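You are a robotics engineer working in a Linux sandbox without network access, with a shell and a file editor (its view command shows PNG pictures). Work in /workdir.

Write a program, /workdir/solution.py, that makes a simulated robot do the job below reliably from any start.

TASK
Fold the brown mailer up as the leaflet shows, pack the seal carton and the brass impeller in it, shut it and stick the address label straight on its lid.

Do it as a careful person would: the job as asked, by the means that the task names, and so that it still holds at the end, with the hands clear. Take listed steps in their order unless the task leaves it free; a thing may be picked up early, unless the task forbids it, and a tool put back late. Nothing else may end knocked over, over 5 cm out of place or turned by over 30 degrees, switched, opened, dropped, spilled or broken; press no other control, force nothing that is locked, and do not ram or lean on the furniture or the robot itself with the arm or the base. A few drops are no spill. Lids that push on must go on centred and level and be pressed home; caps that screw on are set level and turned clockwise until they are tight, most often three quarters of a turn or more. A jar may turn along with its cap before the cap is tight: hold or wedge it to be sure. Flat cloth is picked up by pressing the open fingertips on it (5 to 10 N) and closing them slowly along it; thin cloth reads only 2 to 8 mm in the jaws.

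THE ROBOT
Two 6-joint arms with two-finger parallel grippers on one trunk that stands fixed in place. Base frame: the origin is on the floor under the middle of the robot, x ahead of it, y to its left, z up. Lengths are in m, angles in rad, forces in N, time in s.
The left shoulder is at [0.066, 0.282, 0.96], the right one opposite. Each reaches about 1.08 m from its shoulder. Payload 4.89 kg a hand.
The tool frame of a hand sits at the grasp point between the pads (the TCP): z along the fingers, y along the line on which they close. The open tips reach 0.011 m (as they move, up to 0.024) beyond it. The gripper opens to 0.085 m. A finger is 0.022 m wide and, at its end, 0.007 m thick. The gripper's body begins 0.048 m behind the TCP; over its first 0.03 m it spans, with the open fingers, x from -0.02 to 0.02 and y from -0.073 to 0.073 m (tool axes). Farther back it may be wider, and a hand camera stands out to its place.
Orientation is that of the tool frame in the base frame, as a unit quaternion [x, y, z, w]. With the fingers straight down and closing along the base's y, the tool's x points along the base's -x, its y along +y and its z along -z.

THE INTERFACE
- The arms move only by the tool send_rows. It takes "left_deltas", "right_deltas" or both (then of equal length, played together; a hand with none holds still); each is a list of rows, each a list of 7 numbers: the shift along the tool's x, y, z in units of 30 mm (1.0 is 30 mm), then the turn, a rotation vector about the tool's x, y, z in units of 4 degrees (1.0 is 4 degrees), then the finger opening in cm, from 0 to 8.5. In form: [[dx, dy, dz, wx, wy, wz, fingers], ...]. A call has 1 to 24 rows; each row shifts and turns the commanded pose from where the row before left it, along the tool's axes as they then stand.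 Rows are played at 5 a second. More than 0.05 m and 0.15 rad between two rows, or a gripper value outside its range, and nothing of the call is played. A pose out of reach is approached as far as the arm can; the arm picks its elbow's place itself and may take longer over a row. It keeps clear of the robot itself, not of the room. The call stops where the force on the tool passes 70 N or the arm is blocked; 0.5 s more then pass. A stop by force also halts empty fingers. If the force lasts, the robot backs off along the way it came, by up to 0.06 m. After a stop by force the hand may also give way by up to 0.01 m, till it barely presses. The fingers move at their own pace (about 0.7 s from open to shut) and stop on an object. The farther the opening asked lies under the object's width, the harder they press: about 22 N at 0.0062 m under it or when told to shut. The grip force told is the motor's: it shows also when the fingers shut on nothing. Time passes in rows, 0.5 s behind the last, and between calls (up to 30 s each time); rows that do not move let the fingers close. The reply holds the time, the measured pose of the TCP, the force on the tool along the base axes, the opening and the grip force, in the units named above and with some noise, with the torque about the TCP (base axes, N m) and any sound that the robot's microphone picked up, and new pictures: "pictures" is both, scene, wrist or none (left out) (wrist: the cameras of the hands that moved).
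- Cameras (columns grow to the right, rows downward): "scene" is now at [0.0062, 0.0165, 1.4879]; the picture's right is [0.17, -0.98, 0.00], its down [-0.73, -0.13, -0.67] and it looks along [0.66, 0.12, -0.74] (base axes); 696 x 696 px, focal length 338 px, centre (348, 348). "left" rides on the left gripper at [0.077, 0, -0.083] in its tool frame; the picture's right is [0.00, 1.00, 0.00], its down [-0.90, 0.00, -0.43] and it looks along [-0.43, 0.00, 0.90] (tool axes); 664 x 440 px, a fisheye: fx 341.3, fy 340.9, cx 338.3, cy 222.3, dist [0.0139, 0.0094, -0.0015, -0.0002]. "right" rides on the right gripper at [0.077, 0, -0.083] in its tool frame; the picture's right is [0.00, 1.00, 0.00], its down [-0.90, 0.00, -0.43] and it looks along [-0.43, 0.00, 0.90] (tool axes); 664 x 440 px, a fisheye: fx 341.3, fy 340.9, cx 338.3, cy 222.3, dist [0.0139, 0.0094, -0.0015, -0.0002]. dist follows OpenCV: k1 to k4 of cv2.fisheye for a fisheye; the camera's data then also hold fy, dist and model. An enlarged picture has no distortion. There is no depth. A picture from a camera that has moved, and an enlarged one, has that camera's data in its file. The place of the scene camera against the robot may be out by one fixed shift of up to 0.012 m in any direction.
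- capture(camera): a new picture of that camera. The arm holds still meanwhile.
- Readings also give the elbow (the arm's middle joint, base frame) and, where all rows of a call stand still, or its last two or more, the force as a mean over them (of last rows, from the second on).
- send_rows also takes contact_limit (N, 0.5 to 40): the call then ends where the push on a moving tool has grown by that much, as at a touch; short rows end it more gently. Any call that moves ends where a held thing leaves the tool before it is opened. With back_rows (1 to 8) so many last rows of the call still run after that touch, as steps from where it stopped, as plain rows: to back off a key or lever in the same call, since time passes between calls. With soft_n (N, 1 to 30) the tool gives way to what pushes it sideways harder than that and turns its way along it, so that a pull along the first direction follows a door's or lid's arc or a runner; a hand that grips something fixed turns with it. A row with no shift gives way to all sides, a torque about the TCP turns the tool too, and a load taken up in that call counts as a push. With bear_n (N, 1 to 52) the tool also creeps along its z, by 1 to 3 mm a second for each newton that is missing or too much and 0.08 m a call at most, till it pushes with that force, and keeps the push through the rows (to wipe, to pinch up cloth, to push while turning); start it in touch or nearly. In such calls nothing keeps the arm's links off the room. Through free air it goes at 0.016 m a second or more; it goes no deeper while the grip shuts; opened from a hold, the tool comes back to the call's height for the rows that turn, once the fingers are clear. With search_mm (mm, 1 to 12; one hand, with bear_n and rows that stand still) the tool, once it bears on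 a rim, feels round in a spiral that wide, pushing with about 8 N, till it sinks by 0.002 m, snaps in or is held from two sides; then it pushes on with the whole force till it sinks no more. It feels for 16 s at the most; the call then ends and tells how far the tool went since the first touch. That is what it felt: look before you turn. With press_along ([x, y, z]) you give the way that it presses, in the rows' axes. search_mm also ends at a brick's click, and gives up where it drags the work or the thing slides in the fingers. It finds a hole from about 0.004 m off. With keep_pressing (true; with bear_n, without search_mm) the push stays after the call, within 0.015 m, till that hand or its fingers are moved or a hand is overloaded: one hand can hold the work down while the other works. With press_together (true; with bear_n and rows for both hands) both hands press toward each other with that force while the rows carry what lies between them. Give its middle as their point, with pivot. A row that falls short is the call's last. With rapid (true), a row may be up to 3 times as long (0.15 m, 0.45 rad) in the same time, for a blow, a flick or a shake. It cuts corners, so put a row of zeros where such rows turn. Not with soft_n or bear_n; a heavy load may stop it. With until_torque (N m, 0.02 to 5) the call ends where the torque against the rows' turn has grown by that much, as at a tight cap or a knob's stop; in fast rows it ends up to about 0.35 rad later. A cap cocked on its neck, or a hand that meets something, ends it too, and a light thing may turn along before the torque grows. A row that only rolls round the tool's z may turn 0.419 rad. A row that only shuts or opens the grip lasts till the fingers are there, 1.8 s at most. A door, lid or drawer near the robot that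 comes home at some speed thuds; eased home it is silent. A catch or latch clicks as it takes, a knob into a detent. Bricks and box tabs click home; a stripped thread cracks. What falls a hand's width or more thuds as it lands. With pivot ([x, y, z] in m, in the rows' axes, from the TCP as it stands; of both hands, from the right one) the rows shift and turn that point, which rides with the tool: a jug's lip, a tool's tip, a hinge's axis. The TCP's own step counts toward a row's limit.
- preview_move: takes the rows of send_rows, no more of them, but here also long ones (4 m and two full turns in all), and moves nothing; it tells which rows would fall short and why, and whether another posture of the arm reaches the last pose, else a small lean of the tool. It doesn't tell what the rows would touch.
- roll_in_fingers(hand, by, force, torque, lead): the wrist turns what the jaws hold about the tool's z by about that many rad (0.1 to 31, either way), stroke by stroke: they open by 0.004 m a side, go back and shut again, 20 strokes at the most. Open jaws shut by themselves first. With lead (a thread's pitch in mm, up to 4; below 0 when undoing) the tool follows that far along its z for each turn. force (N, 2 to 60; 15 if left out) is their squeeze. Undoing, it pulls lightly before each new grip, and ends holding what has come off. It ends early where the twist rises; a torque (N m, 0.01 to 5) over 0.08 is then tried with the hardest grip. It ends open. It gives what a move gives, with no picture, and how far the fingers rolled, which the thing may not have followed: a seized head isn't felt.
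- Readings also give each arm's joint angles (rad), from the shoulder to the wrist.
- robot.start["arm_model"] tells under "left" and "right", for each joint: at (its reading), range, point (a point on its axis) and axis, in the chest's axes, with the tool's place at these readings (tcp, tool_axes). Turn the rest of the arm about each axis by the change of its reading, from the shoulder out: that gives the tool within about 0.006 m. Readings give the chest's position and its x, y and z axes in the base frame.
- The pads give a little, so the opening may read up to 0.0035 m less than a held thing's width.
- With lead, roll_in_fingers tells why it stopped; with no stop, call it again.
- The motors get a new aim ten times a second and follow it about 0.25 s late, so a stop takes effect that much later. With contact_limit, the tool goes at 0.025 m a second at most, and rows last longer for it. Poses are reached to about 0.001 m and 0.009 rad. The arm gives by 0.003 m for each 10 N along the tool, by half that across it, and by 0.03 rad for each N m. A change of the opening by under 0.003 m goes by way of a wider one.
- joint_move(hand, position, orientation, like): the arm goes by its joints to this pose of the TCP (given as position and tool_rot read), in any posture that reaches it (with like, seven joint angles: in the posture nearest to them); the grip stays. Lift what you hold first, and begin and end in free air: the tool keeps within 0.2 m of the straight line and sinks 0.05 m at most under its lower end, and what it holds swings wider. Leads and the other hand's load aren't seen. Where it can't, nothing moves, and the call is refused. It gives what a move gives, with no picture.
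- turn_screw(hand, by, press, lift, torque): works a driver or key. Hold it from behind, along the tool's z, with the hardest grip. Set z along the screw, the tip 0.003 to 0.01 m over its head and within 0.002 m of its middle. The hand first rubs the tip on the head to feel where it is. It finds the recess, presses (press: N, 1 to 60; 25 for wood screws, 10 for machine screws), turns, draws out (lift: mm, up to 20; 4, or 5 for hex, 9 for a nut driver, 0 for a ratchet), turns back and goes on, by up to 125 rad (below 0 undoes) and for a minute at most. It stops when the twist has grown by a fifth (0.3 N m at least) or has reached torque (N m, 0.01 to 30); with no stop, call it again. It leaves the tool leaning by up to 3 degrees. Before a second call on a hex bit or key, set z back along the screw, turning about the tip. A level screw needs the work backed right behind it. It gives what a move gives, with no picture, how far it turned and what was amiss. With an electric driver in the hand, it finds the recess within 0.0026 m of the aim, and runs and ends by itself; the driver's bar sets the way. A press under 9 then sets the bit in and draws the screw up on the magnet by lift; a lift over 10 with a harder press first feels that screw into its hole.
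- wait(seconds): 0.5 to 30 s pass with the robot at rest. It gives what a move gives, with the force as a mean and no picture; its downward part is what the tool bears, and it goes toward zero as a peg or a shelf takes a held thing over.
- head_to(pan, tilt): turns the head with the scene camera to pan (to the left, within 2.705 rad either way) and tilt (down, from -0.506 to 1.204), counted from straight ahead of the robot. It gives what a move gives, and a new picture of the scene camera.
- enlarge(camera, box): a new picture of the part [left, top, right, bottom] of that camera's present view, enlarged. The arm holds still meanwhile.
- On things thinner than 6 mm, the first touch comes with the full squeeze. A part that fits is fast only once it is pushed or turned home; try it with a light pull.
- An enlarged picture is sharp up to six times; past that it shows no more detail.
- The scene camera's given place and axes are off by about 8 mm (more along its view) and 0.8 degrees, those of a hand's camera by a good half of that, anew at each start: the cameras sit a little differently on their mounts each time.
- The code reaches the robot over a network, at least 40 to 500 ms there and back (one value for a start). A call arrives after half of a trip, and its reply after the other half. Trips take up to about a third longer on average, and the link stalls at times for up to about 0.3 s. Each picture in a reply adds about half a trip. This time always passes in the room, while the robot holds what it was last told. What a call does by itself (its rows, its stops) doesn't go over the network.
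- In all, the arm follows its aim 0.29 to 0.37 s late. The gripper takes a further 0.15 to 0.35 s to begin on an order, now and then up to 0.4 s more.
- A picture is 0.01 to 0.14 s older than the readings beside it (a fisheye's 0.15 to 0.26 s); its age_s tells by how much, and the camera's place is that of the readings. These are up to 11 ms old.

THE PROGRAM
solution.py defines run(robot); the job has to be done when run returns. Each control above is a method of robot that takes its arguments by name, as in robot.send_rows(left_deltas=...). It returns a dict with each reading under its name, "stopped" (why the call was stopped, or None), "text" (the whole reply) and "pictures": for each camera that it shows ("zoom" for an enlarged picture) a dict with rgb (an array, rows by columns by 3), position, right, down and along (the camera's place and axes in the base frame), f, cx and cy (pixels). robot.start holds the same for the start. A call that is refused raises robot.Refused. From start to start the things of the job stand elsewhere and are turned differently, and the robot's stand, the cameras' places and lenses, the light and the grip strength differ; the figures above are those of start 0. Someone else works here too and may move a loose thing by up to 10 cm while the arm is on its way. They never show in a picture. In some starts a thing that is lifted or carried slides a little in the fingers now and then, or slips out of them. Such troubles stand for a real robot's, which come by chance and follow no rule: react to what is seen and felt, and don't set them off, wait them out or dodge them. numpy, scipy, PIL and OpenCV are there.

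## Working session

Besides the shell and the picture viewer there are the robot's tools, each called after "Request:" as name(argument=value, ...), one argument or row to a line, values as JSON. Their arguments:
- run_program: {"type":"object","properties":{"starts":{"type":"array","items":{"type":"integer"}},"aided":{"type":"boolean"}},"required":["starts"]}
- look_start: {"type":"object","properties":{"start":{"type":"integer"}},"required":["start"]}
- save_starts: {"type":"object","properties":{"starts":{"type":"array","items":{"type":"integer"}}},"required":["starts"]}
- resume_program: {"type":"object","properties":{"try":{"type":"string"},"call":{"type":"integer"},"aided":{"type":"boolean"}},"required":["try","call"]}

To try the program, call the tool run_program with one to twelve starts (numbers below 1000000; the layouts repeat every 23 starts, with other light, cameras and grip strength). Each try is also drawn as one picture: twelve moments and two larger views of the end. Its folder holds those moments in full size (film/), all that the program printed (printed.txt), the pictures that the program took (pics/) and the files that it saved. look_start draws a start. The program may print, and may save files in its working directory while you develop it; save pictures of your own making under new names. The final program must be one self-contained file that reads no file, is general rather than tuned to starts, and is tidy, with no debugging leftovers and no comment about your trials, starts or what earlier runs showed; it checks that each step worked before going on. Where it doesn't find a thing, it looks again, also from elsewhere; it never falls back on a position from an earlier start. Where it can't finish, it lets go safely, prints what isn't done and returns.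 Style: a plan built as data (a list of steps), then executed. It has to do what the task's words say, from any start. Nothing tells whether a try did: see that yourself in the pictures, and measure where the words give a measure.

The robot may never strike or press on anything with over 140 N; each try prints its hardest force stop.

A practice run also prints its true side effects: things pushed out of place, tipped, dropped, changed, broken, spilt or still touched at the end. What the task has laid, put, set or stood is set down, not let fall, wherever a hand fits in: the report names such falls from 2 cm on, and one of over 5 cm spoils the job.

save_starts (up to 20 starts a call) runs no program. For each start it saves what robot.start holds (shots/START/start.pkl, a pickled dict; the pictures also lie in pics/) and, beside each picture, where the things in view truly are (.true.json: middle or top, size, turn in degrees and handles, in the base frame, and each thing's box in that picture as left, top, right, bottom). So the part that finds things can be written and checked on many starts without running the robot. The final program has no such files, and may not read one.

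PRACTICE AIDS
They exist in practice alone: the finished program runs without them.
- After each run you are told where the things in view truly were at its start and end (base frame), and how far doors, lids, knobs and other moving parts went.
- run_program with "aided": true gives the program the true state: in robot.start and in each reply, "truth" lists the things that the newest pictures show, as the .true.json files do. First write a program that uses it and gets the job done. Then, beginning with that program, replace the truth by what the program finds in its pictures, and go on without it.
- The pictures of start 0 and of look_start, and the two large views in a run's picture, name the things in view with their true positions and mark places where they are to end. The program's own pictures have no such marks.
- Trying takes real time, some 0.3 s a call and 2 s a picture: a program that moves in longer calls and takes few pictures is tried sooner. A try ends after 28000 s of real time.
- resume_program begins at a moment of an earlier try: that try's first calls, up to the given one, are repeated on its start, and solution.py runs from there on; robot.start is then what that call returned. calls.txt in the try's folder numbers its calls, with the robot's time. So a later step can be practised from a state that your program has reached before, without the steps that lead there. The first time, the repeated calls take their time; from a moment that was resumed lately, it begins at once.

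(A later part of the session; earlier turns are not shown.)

```bash
cd /workdir && ls && ls dev && wc -l dev/core.py dev/see.py dev/route.py dev/steps.py && cat dev/core.py
```

```text
bak_051
bak_054
bak_055
dev
lg.sh
mk.sh
pics
res.sh
runs
shots
solution.py
start0
core.py
dbg.py
dry.py
e1.py
e2.py
e3.py
e4.py
e5.py
e6.py
e7.py
e8.py
f1.py
f2.py
f3.py
f4.py
g1.py
hook.py
kin.py
lay.py
lib0.py
lib1.py
lib2.py
loc.py
loc2.py
mont.py
mt.py
off.py
rep.py
rep2.py
route.py
see.py
stat.py
steps.py
t.py
th1.py
th2.py
tp1.py
tr1.py
tr2.py
tv1.py
tv2.py
tv3.py
tv4.py
tv5.py
tv6.py
tv7.py
vis.py
  213 dev/core.py
  296 dev/see.py
  137 dev/route.py
  816 dev/steps.py
 1462 total
"""Fold the brown mailer, pack the seal carton and the brass impeller, shut it and label it.

Lengths are in mm, angles in degrees and forces in N. The hands' poses are given in a frame on the table top, as a
rule that of the mailer's floor: x to the right, y from the front wall to the lid, z up. A motion that either hand
may make is written for the right hand and mirrored for the left.

The job is the list PLAN at the end of this file. Each step returns whether its check passed, and is repeated if not.
"""
import contextlib
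import re
from collections import namedtuple

import cv2
import numpy as np
from scipy.spatial.transform import Rotation

HANDS = ('left', 'right')
TABLE = 740.0
UP = np.array([0., 0., 1.])


class Failed(Exception):
    """A step did not have the effect it should have."""


# ---------------------------------------------------------------- poses and motion

def sind(a): return np.sin(np.radians(a))
def cosd(a): return np.cos(np.radians(a))
def vec(*a): return np.array(a, float)
def turn(v): return Rotation.from_rotvec(np.radians(v)).as_matrix()
def turn_z(a): return turn([0, 0, a])
def other(hand): return HANDS[hand == 'left']


def pose(x, y, z, az=-90, lx=0, ly=0, gap=0):
    """Fingertip place, bearing of the hand camera, lean of the hand towards x and y, opening."""
    return vec(x, y, z, az, lx, ly, gap)


def but(p, **changes):
    """Pose p with some entries set (x=...) or shifted (dx=...)."""
    p = p.copy()
    names = ('x', 'y', 'z', 'az', 'lx', 'ly', 'gap')
    for name, value in changes.items():
        if name in names:
            p[names.index(name)] = value
        else:
            p[names.index(name[1:])] += value
    return p


def mirrored(p):
    """The same pose for the other hand."""
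    return p * vec(-1, 1, 1, -1, -1, 1, 1) - vec(0, 0, 0, 180, 0, 0, 0)


def tool_axes(p):
    return turn([-p[5], p[4], 0]) @ turn_z(p[3]) @ np.diag([1., -1., -1.])


def tip_reach(gap):
    """How far the fingertips stand beyond the tool's centre point."""
    return np.sqrt(57.5 ** 2 - (np.clip(gap, 0, 85) / 2 - 5.5) ** 2) - 33.6


def tcp(p):
    """The tool's centre point and axes in pose p."""
    axes = tool_axes(p)
    return p[:3] - axes[:, 2] * tip_reach(p[6]), axes


def pose_of(tip, axes, gap, bearing):
    """The pose with these tool axes, its camera's bearing counted near the given one."""
    top = -axes[:, 2]
    lean = top[:2] / max(np.hypot(*top[:2]), 1e-9) * np.degrees(np.arccos(np.clip(top[2], -1, 1)))
    camera = turn([-lean[1], lean[0], 0]).T @ axes[:, 0]
    return np.r_[tip, (np.degrees(np.arctan2(camera[1], camera[0])) - bearing + 180) % 360 - 180 + bearing, lean, gap]


def swung(p, centre, rotation):
    """Pose p turned about a point."""
    return pose_of(centre + turn(rotation) @ (p[:3] - centre), turn(rotation) @ tool_axes(p), p[6], p[3])


def opened(p, gap):
    """Pose p with another opening and the hand where it was."""
    return np.r_[p[:3] + tool_axes(p)[:, 2] * (tip_reach(gap) - tip_reach(p[6])), p[3:6], gap]


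def drawn_back(p, distance):
    """Pose p moved back along the fingers."""
    return np.r_[p[:3] - tool_axes(p)[:, 2] * distance, p[3:]]


class Frame:
    """A frame on the table top: at yaw 0 its x points to the robot's right and its y away from it."""

    def __init__(self, x, y, yaw=0.0):
        self.origin, self.yaw, self.axes = vec(x, y, TABLE), yaw, turn_z(yaw - 90)

    def point(self, p): return np.asarray(p, float) @ self.axes.T + self.origin
    def local(self, p): return (np.asarray(p, float) - self.origin) @ self.axes

    def to_base(self, p):
        return np.r_[self.point(p[:3]), p[3] + self.yaw - 90, self.axes[:2, :2] @ p[4:6], p[6]]

    def from_base(self, p):
        return np.r_[self.local(p[:3]), p[3] - self.yaw + 90, p[4:6] @ self.axes[:2, :2], p[6]]


class Arms:
    """Moves the hands along poses given in self.frame."""

    def __init__(self, robot):
        self.robot, self.reading, self.frame = robot, robot.start, Frame(700, 0)
        self.target = {h: self.measured(h, self.gap(h) * (self.gap(h) > 2)) for h in HANDS}
        self.clicks = 0

    def gap(self, hand): return float(np.clip(1000 * self.reading[hand + '_finger_gap'], 0, 85))

    def measured(self, hand, gap):
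        axes = Rotation.from_quat(self.reading[hand + '_tool_rot']).as_matrix()
        return pose_of(1000 * vec(*self.reading[hand + '_position']) + axes[:, 2] * tip_reach(gap), axes, gap, -180)

    def at(self, hand): return self.frame.from_base(self.measured(hand, self.target[hand][6]))
    def aim(self, hand): return self.frame.from_base(self.target[hand])

    def force(self, hand):
        return vec(*self.reading.get(hand + '_mean force', self.reading[hand + '_contact_force'])) @ self.frame.axes

    def resync(self, hand, turned=False):
        """Take the measured place, and the turn if asked, as the commanded one."""
        n = 6 if turned else 3
        self.target[hand][:n] = self.measured(hand, self.target[hand][6])[:n]

    def send(self, **call):
        self.reading = self.robot.send_rows(**call)
        self.clicks += sum(line.count('click') for line in self.reading['text'].splitlines() if 'heard' in line)
        return self.reading['stopped']

    def move(self, paths, step=45, swing=8.2, still=0, push=None, carrying=False, **options):
        """Play the hands' paths together, waypoint by waypoint, and stand for some still rows.

        True if a touch or the loss of what is carried stopped them."""
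        for h in paths:
            if np.linalg.norm(self.force(h)) < 3.5 and np.linalg.norm((self.at(h) - self.aim(h))[:3]) > 1.5:
                self.resync(h)
        count = max(map(len, paths.values()))
        ahead = [{h: self.frame.to_base(path[min(i, len(path) - 1)]) for h, path in paths.items()}
                 for i in range(count)]
        ahead = self.divided(ahead, step, swing) + ahead[-1:] * still
        stopped, resumed = None, 0
        while ahead and not stopped:
            part, ahead = ahead[:24], ahead[24:]
            rows = {h + '_deltas': self.rows([self.target[h]] + [p[h] for p in part]) for h in paths}
            if push is not None:
                way = tool_axes(self.target[next(iter(paths))]).T @ self.frame.axes @ push
                options['press_along'] = [float(x) for x in way / np.linalg.norm(way)]
            stopped = self.send(**rows, **options)
            report = f"{stopped}\n{self.reading['text']}"
            cut_short = re.search(r'row (?P<lost>\d+).*left the tool|out of reach.*?row (?P<far>\d+)', report)
            for h in paths:
                self.target[h] = part[-1][h].copy()
                if stopped or cut_short or ('bear_n' in options and not ahead):
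                    self.resync(h, turned=bool(stopped or cut_short))
            if stopped and 'as much as was asked' not in stopped and not cut_short:
                raise Failed(stopped)
            if cut_short and not (carrying and cut_short['lost']):
                done = int(cut_short['lost']) - 1 if cut_short['lost'] else int(cut_short['far'])
                rest, stopped, resumed = part[done:] + ahead, None, resumed + 1
                if resumed > 6:
                    raise Failed('the arm does not get there')
                ahead = rest and self.divided(rest[:1], step, swing) + rest[1:]
        return bool(stopped)

    def divided(self, waypoints, step, swing):
        """The way through the waypoints in pieces that each fit into one row."""
        way = [{h: self.target[h] for h in waypoints[0]}]
        for end in waypoints:
            start, n = way[-1], 1
            while not all(self.fits(np.linspace(start[h], end[h], n + 1), step, swing) for h in end):
                n += 1
            way += [{h: opened(start[h] + (end[h] - start[h]) * i / n, end[h][6]) for h in end}
                    for i in range(1, n + 1)]
        return way[1:]

    def fits(self, poses, step, swing):
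        rows = np.array(self.rows(poses))
        return (np.linalg.norm(rows[:, :3], axis=1).max() * 30 <= step + 1e-3
                and np.linalg.norm(rows[:, 3:6], axis=1).max() * 4 <= swing + 1e-3)

    @staticmethod
    def rows(poses):
        """The rows of send_rows that lead from the first pose through the others."""
        rows = []
        for a, b in zip(poses, poses[1:]):
            (p, axes), (q, next_axes) = tcp(a), tcp(b)
            spin = Rotation.from_matrix(axes.T @ next_axes).as_rotvec(degrees=True)
            rows.append([round(float(x), 6) for x in (*(axes.T @ (q - p) / 30), *(spin / 4), b[6] / 10)])
        return rows

    def go(self, hand, *path, **options): return self.move({hand: path}, **options)

    def wait(self, seconds): self.reading = self.robot.wait(seconds=seconds)

    def press(self, hand, newtons):
        """Bear down on what lies under the hand and keep bearing. True once the force has built up."""
        for _ in range(5):
            self.go(hand, self.aim(hand), still=4, bear_n=newtons, keep_pressing=True, push=-UP)
            if self.reading[hand + '_contact_force'][2] > 0.7 * newtons:
                return True
        return False
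```

```bash
cd /workdir && sed -n 1,420p dev/steps.py
```

```text
# ---------------------------------------------------------------- what is known of the things

# Searches over the whole table are centred here.
AHEAD = {'x': 810, 'y': 55, 'yaw': 0}


class Job:
    """The robot, and the things as they were last seen."""

    def __init__(self, robot):
        self.robot, self.arms, self.eyes = robot, Arms(robot), Eyes(robot)
        self.box = self.table = self.held = None
        self.places = {}
        self.attempt = 0

    def find_box(self, expected=None):
        """Look where the mailer is and how its creases stand, above all those whose expected angles are given."""
        expected, loose = expected or {}, {'x': 8, 'y': 8, 'yaw': 4}
        loose.update({c: 4 for c in ('back', 'lid') if c in self.box}, **dict.fromkeys(expected, 15))
        best, best_state = 0.55, None
        for reach, turned in ((0, 0), (130, 48), (300, 180)):
            state = {**self.box, **expected}
            if reach:
                yaws = state['yaw'] + np.arange(-turned, turned, 6)
                state = search(MAILER, state, self.eyes.take('scene'), reach, yaws, 5)[1]
                state['yaw'] = (state['yaw'] + 180) % 360 - 180
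            picture = self.eyes.close_up(np.vstack(mailer(state, self.eyes.scene.place()[0])))
            for crease in expected:
                state = swept(state, picture, crease)
            agreement, state = fit(MAILER, state, [picture], loose)
            if agreement > best + 0.05:
                best, best_state = agreement, state
            if best > 0.75:
                break
        if best_state is None:
            raise Failed('the mailer does not look as it should')
        self.box, self.arms.frame = best_state, frame_of(best_state)
        return self.box

    def box_has_moved(self):
        before, now = place_of(self.box), place_of(self.find_box())
        return np.abs((now - before) * (1, 1, 3)).max() > 6

    def find(self, look, pictures, reach):
        """Seek a loose thing within reach of where it was last seen. True if it was found."""
        state = self.places.get(look) or {**AHEAD, 'z': LABEL.height}
        yaws = {CARTON: np.arange(-90, 90, 15), IMPELLER: [0], LABEL: np.arange(-45, 45, 10)}[look]
        hits = [(*search(look, state, picture, reach, yaws, 3), picture) for picture in pictures]
        _, state, picture = max(hits, key=lambda hit: hit[0])
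        if look is LABEL:
            score, state = fit(look, state, [picture], {'x': 8, 'y': 8, 'yaw': 8}, reaches=(10, 6, 4, 4))
            found = score > 0.85
        else:
            score, state = search(look, state, picture, 8, state['yaw'] + np.arange(-12, 13, 2) * (look is CARTON), 1)
            found = score > (0.6 if look is CARTON else 0.45)
        if found:
            self.places[look] = state
        return found

    def find_anywhere(self, look):
        """Seek a thing all over the table: with the hands out of the way, then from above with a hand's camera."""
        self.places.pop(look, None)
        hand = 'left' if look is LABEL else 'right'
        for view in (but(ASIDE, y=-150), but(ASIDE, x=420, y=-100),
                     pose(330, 130, 230, az=-45), pose(250, 0, 230, az=-20)):
            self.arms.go(hand, sided(hand, view), still=2)
            half = table_grid(600, 1050, *((50, 600) if hand == 'left' else (-450, 100)), 50).reshape(-1, 3)
            if self.find(look, [self.eyes.take(hand), self.eyes.close_up(half)], 550):
                return
        raise Failed(f'the {look.shape.__name__} is nowhere to be seen')


def sided(hand, p): return p if hand == 'right' else mirrored(p)
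def both(*path): return {hand: [sided(hand, p) for p in path] for hand in HANDS}
def go(job, hand, *path, **options): return job.arms.go(hand, *(sided(hand, p) for p in path), **options)
def holds_card(job, hand): return 1 < job.arms.gap(hand) < 6


PARK = pose(190, -70, 130, az=-110, lx=20, ly=-15)
ASIDE = pose(290, -70, 150, az=-100, lx=15, ly=-10)


def survey(job):
    """Find the blank, set the three cameras right against each other on it, and map the table."""
    arms, eyes = job.arms, job.eyes
    if job.attempt:
        arms.frame = Frame(600, 50)
        arms.move(both(pose(400, 0, 250)))
        job.robot.head_to(pan=0.1, tilt=0.8)
        eyes.take('scene')
    first_scene = eyes.scene
    pictures = [first_scene]
    score, box = search(MAILER, AHEAD, eyes.scene, 330, range(-180, 180, 6), 6)
    if score < 0.35:
        return False
    middle = frame_of(box).point([*MIDDLE, 0])
    arms.frame, views = Frame(np.clip(middle[0], 720, 780), np.clip(middle[1], 0, 150)), []
    for view in (pose(230, 0, 200, az=0), pose(190, -40, 230), pose(150, 0, 170, az=-180)):
        arms.move(both(view), still=2)
        views += [eyes.take(hand) for hand in HANDS]
        pictures += [eyes.take('scene')]
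    views += [eyes.close_up(np.vstack(mailer(box, eyes.scene.place()[0])), margin=30)]
    agreement, job.box = fit(MAILER, box, views, {'x': 30, 'y': 30, 'yaw': 10},
                             cameras=list(MOUNT_ERROR), reaches=(40, 25, 12, 7, 4, 4))
    edge, pictures = table_edge(views[:2] + views[4:6]), pictures[::-1] + views[:6]
    if agreement < 0.8 or edge is None:
        return False
    for look in (LABEL, CARTON, IMPELLER):
        near_side = [view for view in views if view.camera == ('left' if look is LABEL else 'right')]
        if not job.find(look, [first_scene] + near_side, 550):
            job.find_anywhere(look)
    job.table = Table(edge, pictures, job.box, job.places)
    return True


# ---------------------------------------------------------------- folding the tray

def lies_ready(job):
    """Whether the blank lies square to the table's edge with its front wall beyond it."""
    return abs(job.table.inland(place_of(job.box)[:2]) - OVERHANG) < 6 and abs(job.box['yaw'] - job.table.edge.yaw) < 2


def slide_blank(job):
    """One stroke towards the edge, with a fingertip in each of two notches of the outline."""
    arms = job.arms
    if lies_ready(job):
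        return True
    start = place_of(job.box)
    notches, end, last = job.table.route(start)
    stops = [start, end + LAST_PULL * job.table.edge.axes[:, 1], end] if last else [start, end]
    way = np.vstack([between(a, b, 3 + int(abs(b - a)[2] / 8))[1:] for a, b in zip(stops, stops[1:])])
    notches = notches[np.argsort(-laid(notches, (start + end) / 2)[:, 1])]
    az = 90 * round(-1 - (start[2] + end[2]) / 180)
    half_tip = vec(7, 11) if az % 180 else vec(11, 7)

    def tip(hand, notch, place, room, z):
        p = Frame(*place).to_base(pose(*(notch + np.sign(notch) * (half_tip + room)), z, az))
        p[4:6] = lean_for(hand, p[:2])
        return arms.frame.from_base(but(p, dz=abs(tool_axes(p)[2, :2]) @ (11, 7)))

    def tips(*path): return {hand: [tip(hand, notch, *stop) for stop in path] for hand, notch in zip(HANDS, notches)}

    arms.move({hand: [but(arms.aim(hand), z=max(arms.aim(hand)[2], 110))] + path
               for hand, path in tips((start, 6, 110), (start, 6, 35)).items()})
    if job.box_has_moved():
        return False
    start, bearing = place_of(job.box), dict(bear_n=4, keep_pressing=True)
    arms.move(tips((start, 6, 14), (start, 6, 1)), step=15, still=1)
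    if job.table.inland(laid(notches + 12 * np.sign(notches), np.r_[[start], way])).min() < 15:
        bearing = {}
    arms.move(tips((start, 6, 1)), still=2, **bearing)
    z = 1 + np.mean([arms.aim(hand)[2] - path[0][2] for hand, path in tips((start, 6, 1)).items()])
    arms.move(tips(*[(place, 0.6 if last else 3, z) for place in (start, *way)]), step=14, swing=4, still=1, **bearing)
    arms.move(tips((end, 5, 3), (end, 5, 40)))
    job.box.update(x=end[0], y=end[1], yaw=end[2])
    job.find_box()
    return lies_ready(job)


def behind_tuck(angle):
    """A leaning fingertip under the far end of the lid, which stands at this angle to the table."""
    off, lower = np.interp(angle, [0, 30, 60, 90], [28, 24, 17, 9]), np.interp(angle, [30, 90], [0, 12])
    out, lean = np.interp(angle, [25, 60], [200, 190]), np.interp(angle, [25, 60], [2, 15])
    return pose(54, 56.5 + out * cosd(angle) + off * sind(angle), 1.5 + out * sind(angle) - off * cosd(angle) - lower,
                az=lean - 180, lx=np.interp(angle, [30, 90], [58, 48]), ly=lean)


def behind_back_wall(angle, x=35, height=48):
    """A leaning fingertip behind the back wall, which stands at this angle."""
    return pose(x, 56.5 + height * cosd(angle) + 11 * sind(angle), 1.5 + height * sind(angle) - 11 * cosd(angle),
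                az=-160, lx=np.interp(angle, [90, 135], [35, 25]), ly=np.interp(angle, [90, 135], [32, 0]))


def come_behind_lid(job):
    """Reach round the half-raised lid and push it upright."""
    start = min(job.box['back'] - 12, 58)
    go(job, 'right', pose(170, 60, 150, az=-180, lx=45), pose(150, 170, 150, az=-180, lx=50),
       but(behind_tuck(start), dx=100, dy=10), but(behind_tuck(start), dy=10),
       *map(behind_tuck, np.linspace(start + 12, 94, 3)), still=1)


def raise_back(job):
    """Tip the blank on the edge to get a finger under the lid, hold the floor down and bend the back wall far over."""
    arms, tipping = job.arms, pose(0, -100, 16, ly=-50)
    if job.box.get('back', 0) < 35:
        ready = pose(110, 262, 30, az=-178, lx=58, ly=2)
        arms.move({'left': [but(tipping, z=70), but(tipping, z=30)],
                   'right': [pose(130, 200, 90, az=-180, lx=40), but(ready, dz=15)]})
        job.find_box()
        if not lies_ready(job):
            return False
        arms.move({'left': [tipping], 'right': [ready]})
        arms.go('left', but(tipping, z=-11), step=8)
        arms.go('right', but(ready, x=54, y=255), step=20)
        arms.go('left', tipping, pose(0, -90, 40, ly=-55), pose(-15, 2, 45, ly=-66), pose(-15, 2, 24, ly=-66), step=20)
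        arms.go('left', pose(-15, 2, 12, ly=-66), step=4)
        if not arms.press('left', 30):
            return False
        arms.go('right', *map(behind_tuck, range(25, 91, 13)), step=30)
    else:
        come_behind_lid(job)
    arms.go('right', behind_back_wall(93, 50, 170), behind_back_wall(95, 45, 100), behind_back_wall(95), step=30)
    arms.go('right', *map(behind_back_wall, (110, 128)), step=15)
    arms.go('right', *map(behind_back_wall, (140, 150, 157)), step=8, still=2)
    arms.wait(15)
    arms.go('right', *map(behind_back_wall, (140, 120, 100, 80, 65)), step=12)
    arms.go('right', but(behind_back_wall(60), x=175, dy=10, dz=20), pose(220, 60, 140, az=-135, lx=20))
    return job.find_box({'back': 83, 'lid': 0})['back'] > 70


def under_front_wall(angle, overlap=14):
    """A fingertip, leaning by 45 degrees, that bears the front wall at this angle."""
    wall, finger = vec(cosd(angle), sind(angle)), vec(1, 1) / np.sqrt(2)
    touch = 62.9 * wall - overlap * (finger if angle < 45 else wall)
    out, z = vec(56.5, 1.5) + touch + 1.5 * wall[::-1] * (1, -1) + 11 * finger * (1, -1)
    return pose(22, -out, z, ly=-45)


def raise_front(job):
    """Hold the floor down and bend the overhanging front wall up and over."""
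    arms, start, holding = job.arms, job.box.get('front', 0) - 8, pose(-20, 20, 13, lx=-28, ly=-12)
    arms.move({'left': [pose(-60, -30, 80, lx=-28, ly=-20), but(holding, z=30), holding],
               'right': [pose(200, 0, 140, az=-135, lx=20), pose(120, -150, 80, ly=-45), pose(30, -150, 10, ly=-45)]})
    if not arms.press('left', 35):
        return False
    arms.go('right', but(under_front_wall(start), dy=-25), *map(under_front_wall, np.linspace(start, 90, 8)),
            *(under_front_wall(a, 13) for a in (105, 120, 132)), step=15, still=8)
    arms.go('right', *map(under_front_wall, (110, 85, 60)), pose(50, -105, 90, ly=-40), PARK, ASIDE)
    return job.find_box({'front': 72})['front'] > 38


GRIP = pose(45, -56.5, 22, az=0, lx=18)


def leave_front_wall(job, hand):
    """Let go of the front wall and take the hand aside."""
    free = but(sided(hand, job.arms.aim(hand)), gap=24)
    go(job, hand, free, still=2)
    go(job, hand, drawn_back(free, 75), but(PARK, az=-60), ASIDE)


def hold_front(job, hand):
    """Take the front wall in one hand and set the other hand free."""
    arms, free, ready = job.arms, other(hand), but(GRIP, dy=-10, gap=60)
    go(job, hand, but(PARK, az=-60), but(drawn_back(ready, 85), dx=25), drawn_back(ready, 60), ready)
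    go(job, hand, but(GRIP, gap=14), still=2)
    go(job, hand, GRIP, still=4)
    if not holds_card(job, hand):
        leave_front_wall(job, hand)
        job.find_box({'front': 72})
        return False
    if arms.aim(free)[1] > -30:
        arms.go(free, but(arms.aim(free), dz=20))
        go(job, free, pose(60, -5, 110, lx=28, ly=-12), PARK, ASIDE)
    else:
        leave_front_wall(job, free)
    job.box['front'] = 90
    job.find_box()
    return True


def fold_ears(job, hand):
    """Sweep the two ears of this side in, far past square."""
    def at(end, x, y, z, bearing):
        return pose(x, end * y, z, az=-180 + end * bearing, lx=55 * cosd(bearing), ly=end * 55 * sind(bearing))

    sweep = ((165, 100, 45, 30), (130, 80, 17, 30), (126, 52, 17, 20), (112, 32, 18, 5),
             (92, 24, 20, -10), (72, 27, 22, -20), (61, 37, 22, -25))
    retreat = ((72, 24, 24, -20), (125, 16, 28, 0), (175, 0, 45, 0))
    ears = {f'{hand} front ear': -1, f'{hand} back ear': 1}
    go(job, hand, PARK)
    for ear, end in ears.items():
        if job.box.get(ear, 0) < 70:
            go(job, hand, *(at(end, *p) for p in sweep), step=25, still=4)
            go(job, hand, *(at(end, *p) for p in retreat))
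    go(job, hand, PARK, ASIDE)
    box = job.find_box(dict.fromkeys(ears, 88))
    return min(box[ear] for ear in ears) >= 70


def right_back_wall(job):
    """Push the back wall upright again, so that its ears come to lie inside the side walls."""
    go(job, 'right', PARK)
    come_behind_lid(job)
    go(job, 'right', behind_tuck(80), but(behind_tuck(80), x=190), PARK, ASIDE)
    return job.find_box({'back': 83})['back'] > 76


def under_side(angle, overlap=22):
    """A leaning fingertip under the front edge of the side flap, which stands at this angle."""
    off = np.interp(angle, [0, 30, 60, 90], [17, 18, 16, 13])
    return pose(93.2 + 104 * cosd(angle) + off * sind(angle), -52 + 0.707 * overlap,
                1.5 + 104 * sind(angle) - off * cosd(angle) - 0.707 * overlap, ly=-45)


def roll_side(job, hand):
    """Raise a side flap, roll it over the ears between the open fingers, and press its tabs into their slots."""
    arms, flap = job.arms, [f'{hand} {part}' for part in ('outer', 'top', 'inner')]

    def jaws(x, z, lean, gap, y=0, ly=0):
        return pose(x + gap / 2 * cosd(lean), y, z - gap / 2 * sind(lean), lx=lean, ly=ly, gap=gap)

    def off_table(p):
        inland = job.table.inland(arms.frame.point(sided(hand, p)[:3])[:2])
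        return but(p, dy=min(0, -14 - inland)) if p[2] < 10 else p

    low = off_table(but(under_side(-3, 20), dz=-15))
    go(job, hand, PARK, pose(200, -90, 40, ly=-45), but(low, dy=-30), low)
    go(job, hand, *(off_table(under_side(a)) for a in (0, 12, 25, 40, 55, 70, 87)), step=20)
    go(job, hand, jaws(104, 104, 10, 0, -25, -30), jaws(104, 104, 12, 70, -25, -30), step=15, still=2)
    go(job, hand, jaws(84, 102, 20, 70, -8, -10), jaws(65, 94, 20, 70), jaws(50, 82, 20, 70), step=20)
    go(job, hand, jaws(45, 62, 15, 62), jaws(50, 42, 8, 48), jaws(62, 34, 0, 36, 10, -15), step=10)
    clicks, pinch = arms.clicks, pose(89.8, 24, 21, ly=-35, gap=6.5)
    for relief in (5, 5, 10, 10, 15, 15, 15):
        go(job, hand, pose(86, 22, 26, ly=-35, gap=24), pinch, step=8, still=3)
        if arms.gap(hand) > 10.4 or relief > 5:
            go(job, hand, but(pinch, dz=relief, gap=0), still=3)
            go(job, hand, pinch, still=2)
        arms.press(hand, 50)
        arms.go(hand, but(arms.aim(hand), gap=10), still=6, bear_n=50, keep_pressing=True, push=-UP)
        if arms.clicks > clicks:
            break
    arms.go(hand, but(arms.aim(hand), gap=30, dz=20), still=1)
    go(job, hand, pose(89.8, 0, 100, ly=-20, gap=30), PARK, ASIDE)
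    job.box.update(dict.fromkeys(flap, 90))
    job.find_box({flap[0]: 90})
    return arms.clicks > clicks and job.box[flap[0]] > 80


def push_inland(job, hand):
    """Push the tray wholly onto the table and let go of it."""
    job.arms.go(hand, but(job.arms.aim(hand), dy=60), step=14)
    job.box.update(zip('xy', job.arms.frame.point([0, 60, 0])))
    job.arms.frame = frame_of(job.box)
    leave_front_wall(job, hand)
    return job.table.inland(place_of(job.find_box())[:2]) > 60


def seat_wall(job, hand):
    """Press on the top of a side wall, so that its inner layer goes right down."""
    top, beside, wall = pose(88, -8, 65, az=0), pose(190, -30, 125, az=-30, lx=15), f'{hand} outer'
    go(job, hand, beside, but(top, dz=35), but(top, dz=5))
    pressed = job.arms.press(hand, 45)
    job.arms.go(hand, but(job.arms.aim(hand), dz=50), step=10, still=1)
    go(job, hand, beside, ASIDE)
    return job.find_box({wall: 90})[wall] > 80 and pressed


# ---------------------------------------------------------------- the two parts

IN_TRAY = {CARTON: pose(-12, 2, 4), IMPELLER: pose(23, 2, 4, az=-52)}
LANE = 260


def local_place(job, look):
    """Where a thing was last seen, in the hands' frame."""
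    x, y, _ = job.arms.frame.local([*place_of(job.places[look])[:2], 0])
    return x, y, job.places[look]['yaw'] - job.arms.frame.yaw


def in_lane(p, **changes): return but(p, x=max(p[0], LANE), **changes)
def holds_part(job): return job.arms.gap('right') - 3 > job.arms.aim('right')[6] > 30


def grip_for(job, look):
    """The pose that grips a part as it lies: leaning if it lies far off, and turned away from what was in the way."""
    def tilt(az): return np.linalg.norm(lean) / max(cosd(az - inward), 0.01)

    def awkwardness(grip):
        az, width = grip
        fingers = job.arms.frame.point((x, y, 0) + np.outer((-1, 1), vec(-sind(az), cosd(az), 0)) * (width / 2 + 14))
        room = job.table.room(fingers[:, :2], without=look).min()
        return tilt(az) + width / 2 + abs(az - inward) / 100 + 3 * job.attempt * max(12 - room, 0)

    x, y, yaw = local_place(job, look)
    lean = lean_for('right', place_of(job.places[look])[:2]) @ job.arms.frame.axes[:2, :2]
    inward = np.degrees(np.arctan2(lean[1], lean[0])) if lean.any() else -60 if look is CARTON else -20
    if look is CARTON:
        grips = [((yaw + a - inward + 180) % 360 - 180 + inward, 48 if a % 180 else 72) for a in range(0, 360, 90)]
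    else:
        grips = [(inward + a, 52) for a in range(-120, 31, 30)]
    az, width = min(grips, key=awkwardness)
    lean = min(tilt(az), 40) * vec(cosd(az), sind(az))
    return pose(*(vec(x, y) - 0.2 * lean), 4 + 11 * sind(np.linalg.norm(lean)), az, *lean, gap=width - 9)


def pick_up(job, look):
    """Look at a part from close by, grip it and lift it a little. Gives the pose in which it was gripped."""
    def astride(grip, height): return drawn_back(but(grip, gap=min(grip[6] + 33, 85)), height)

    arms = job.arms
    for _ in range(5):
        grip = grip_for(job, look)
        above = astride(grip, 96)
        round_tray = [in_lane(above, y=-20), in_lane(above)] if arms.aim('right')[1] < -20 < above[1] else []
        arms.go('right', *round_tray, above, still=2)
        if not job.find(look, [job.eyes.take('right')], 140):
            arms.go('right', in_lane(above), ASIDE)
            job.find_anywhere(look)
        elif np.linalg.norm((grip_for(job, look) - grip)[:2]) < 20:
            grip = grip_for(job, look)
            arms.go('right', astride(grip, 70), astride(grip, 28))
            if not arms.go('right', astride(grip, 6), contact_limit=6):
                arms.go('right', grip, still=3)
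            carry(job, but(grip, dz=30))
            return grip
    raise Failed(f'the {look.shape.__name__} is not to be reached')


def carry(job, *path):
    """Move on along the path for as long as the part is still in the fingers."""
    if holds_part(job):
        job.arms.go('right', *path, step=35, carrying=True)


def set_down(job, put):
    """Lower what is held until it stands, and let go of it. True if it was still held."""
    arms, held = job.arms, holds_part(job)
```

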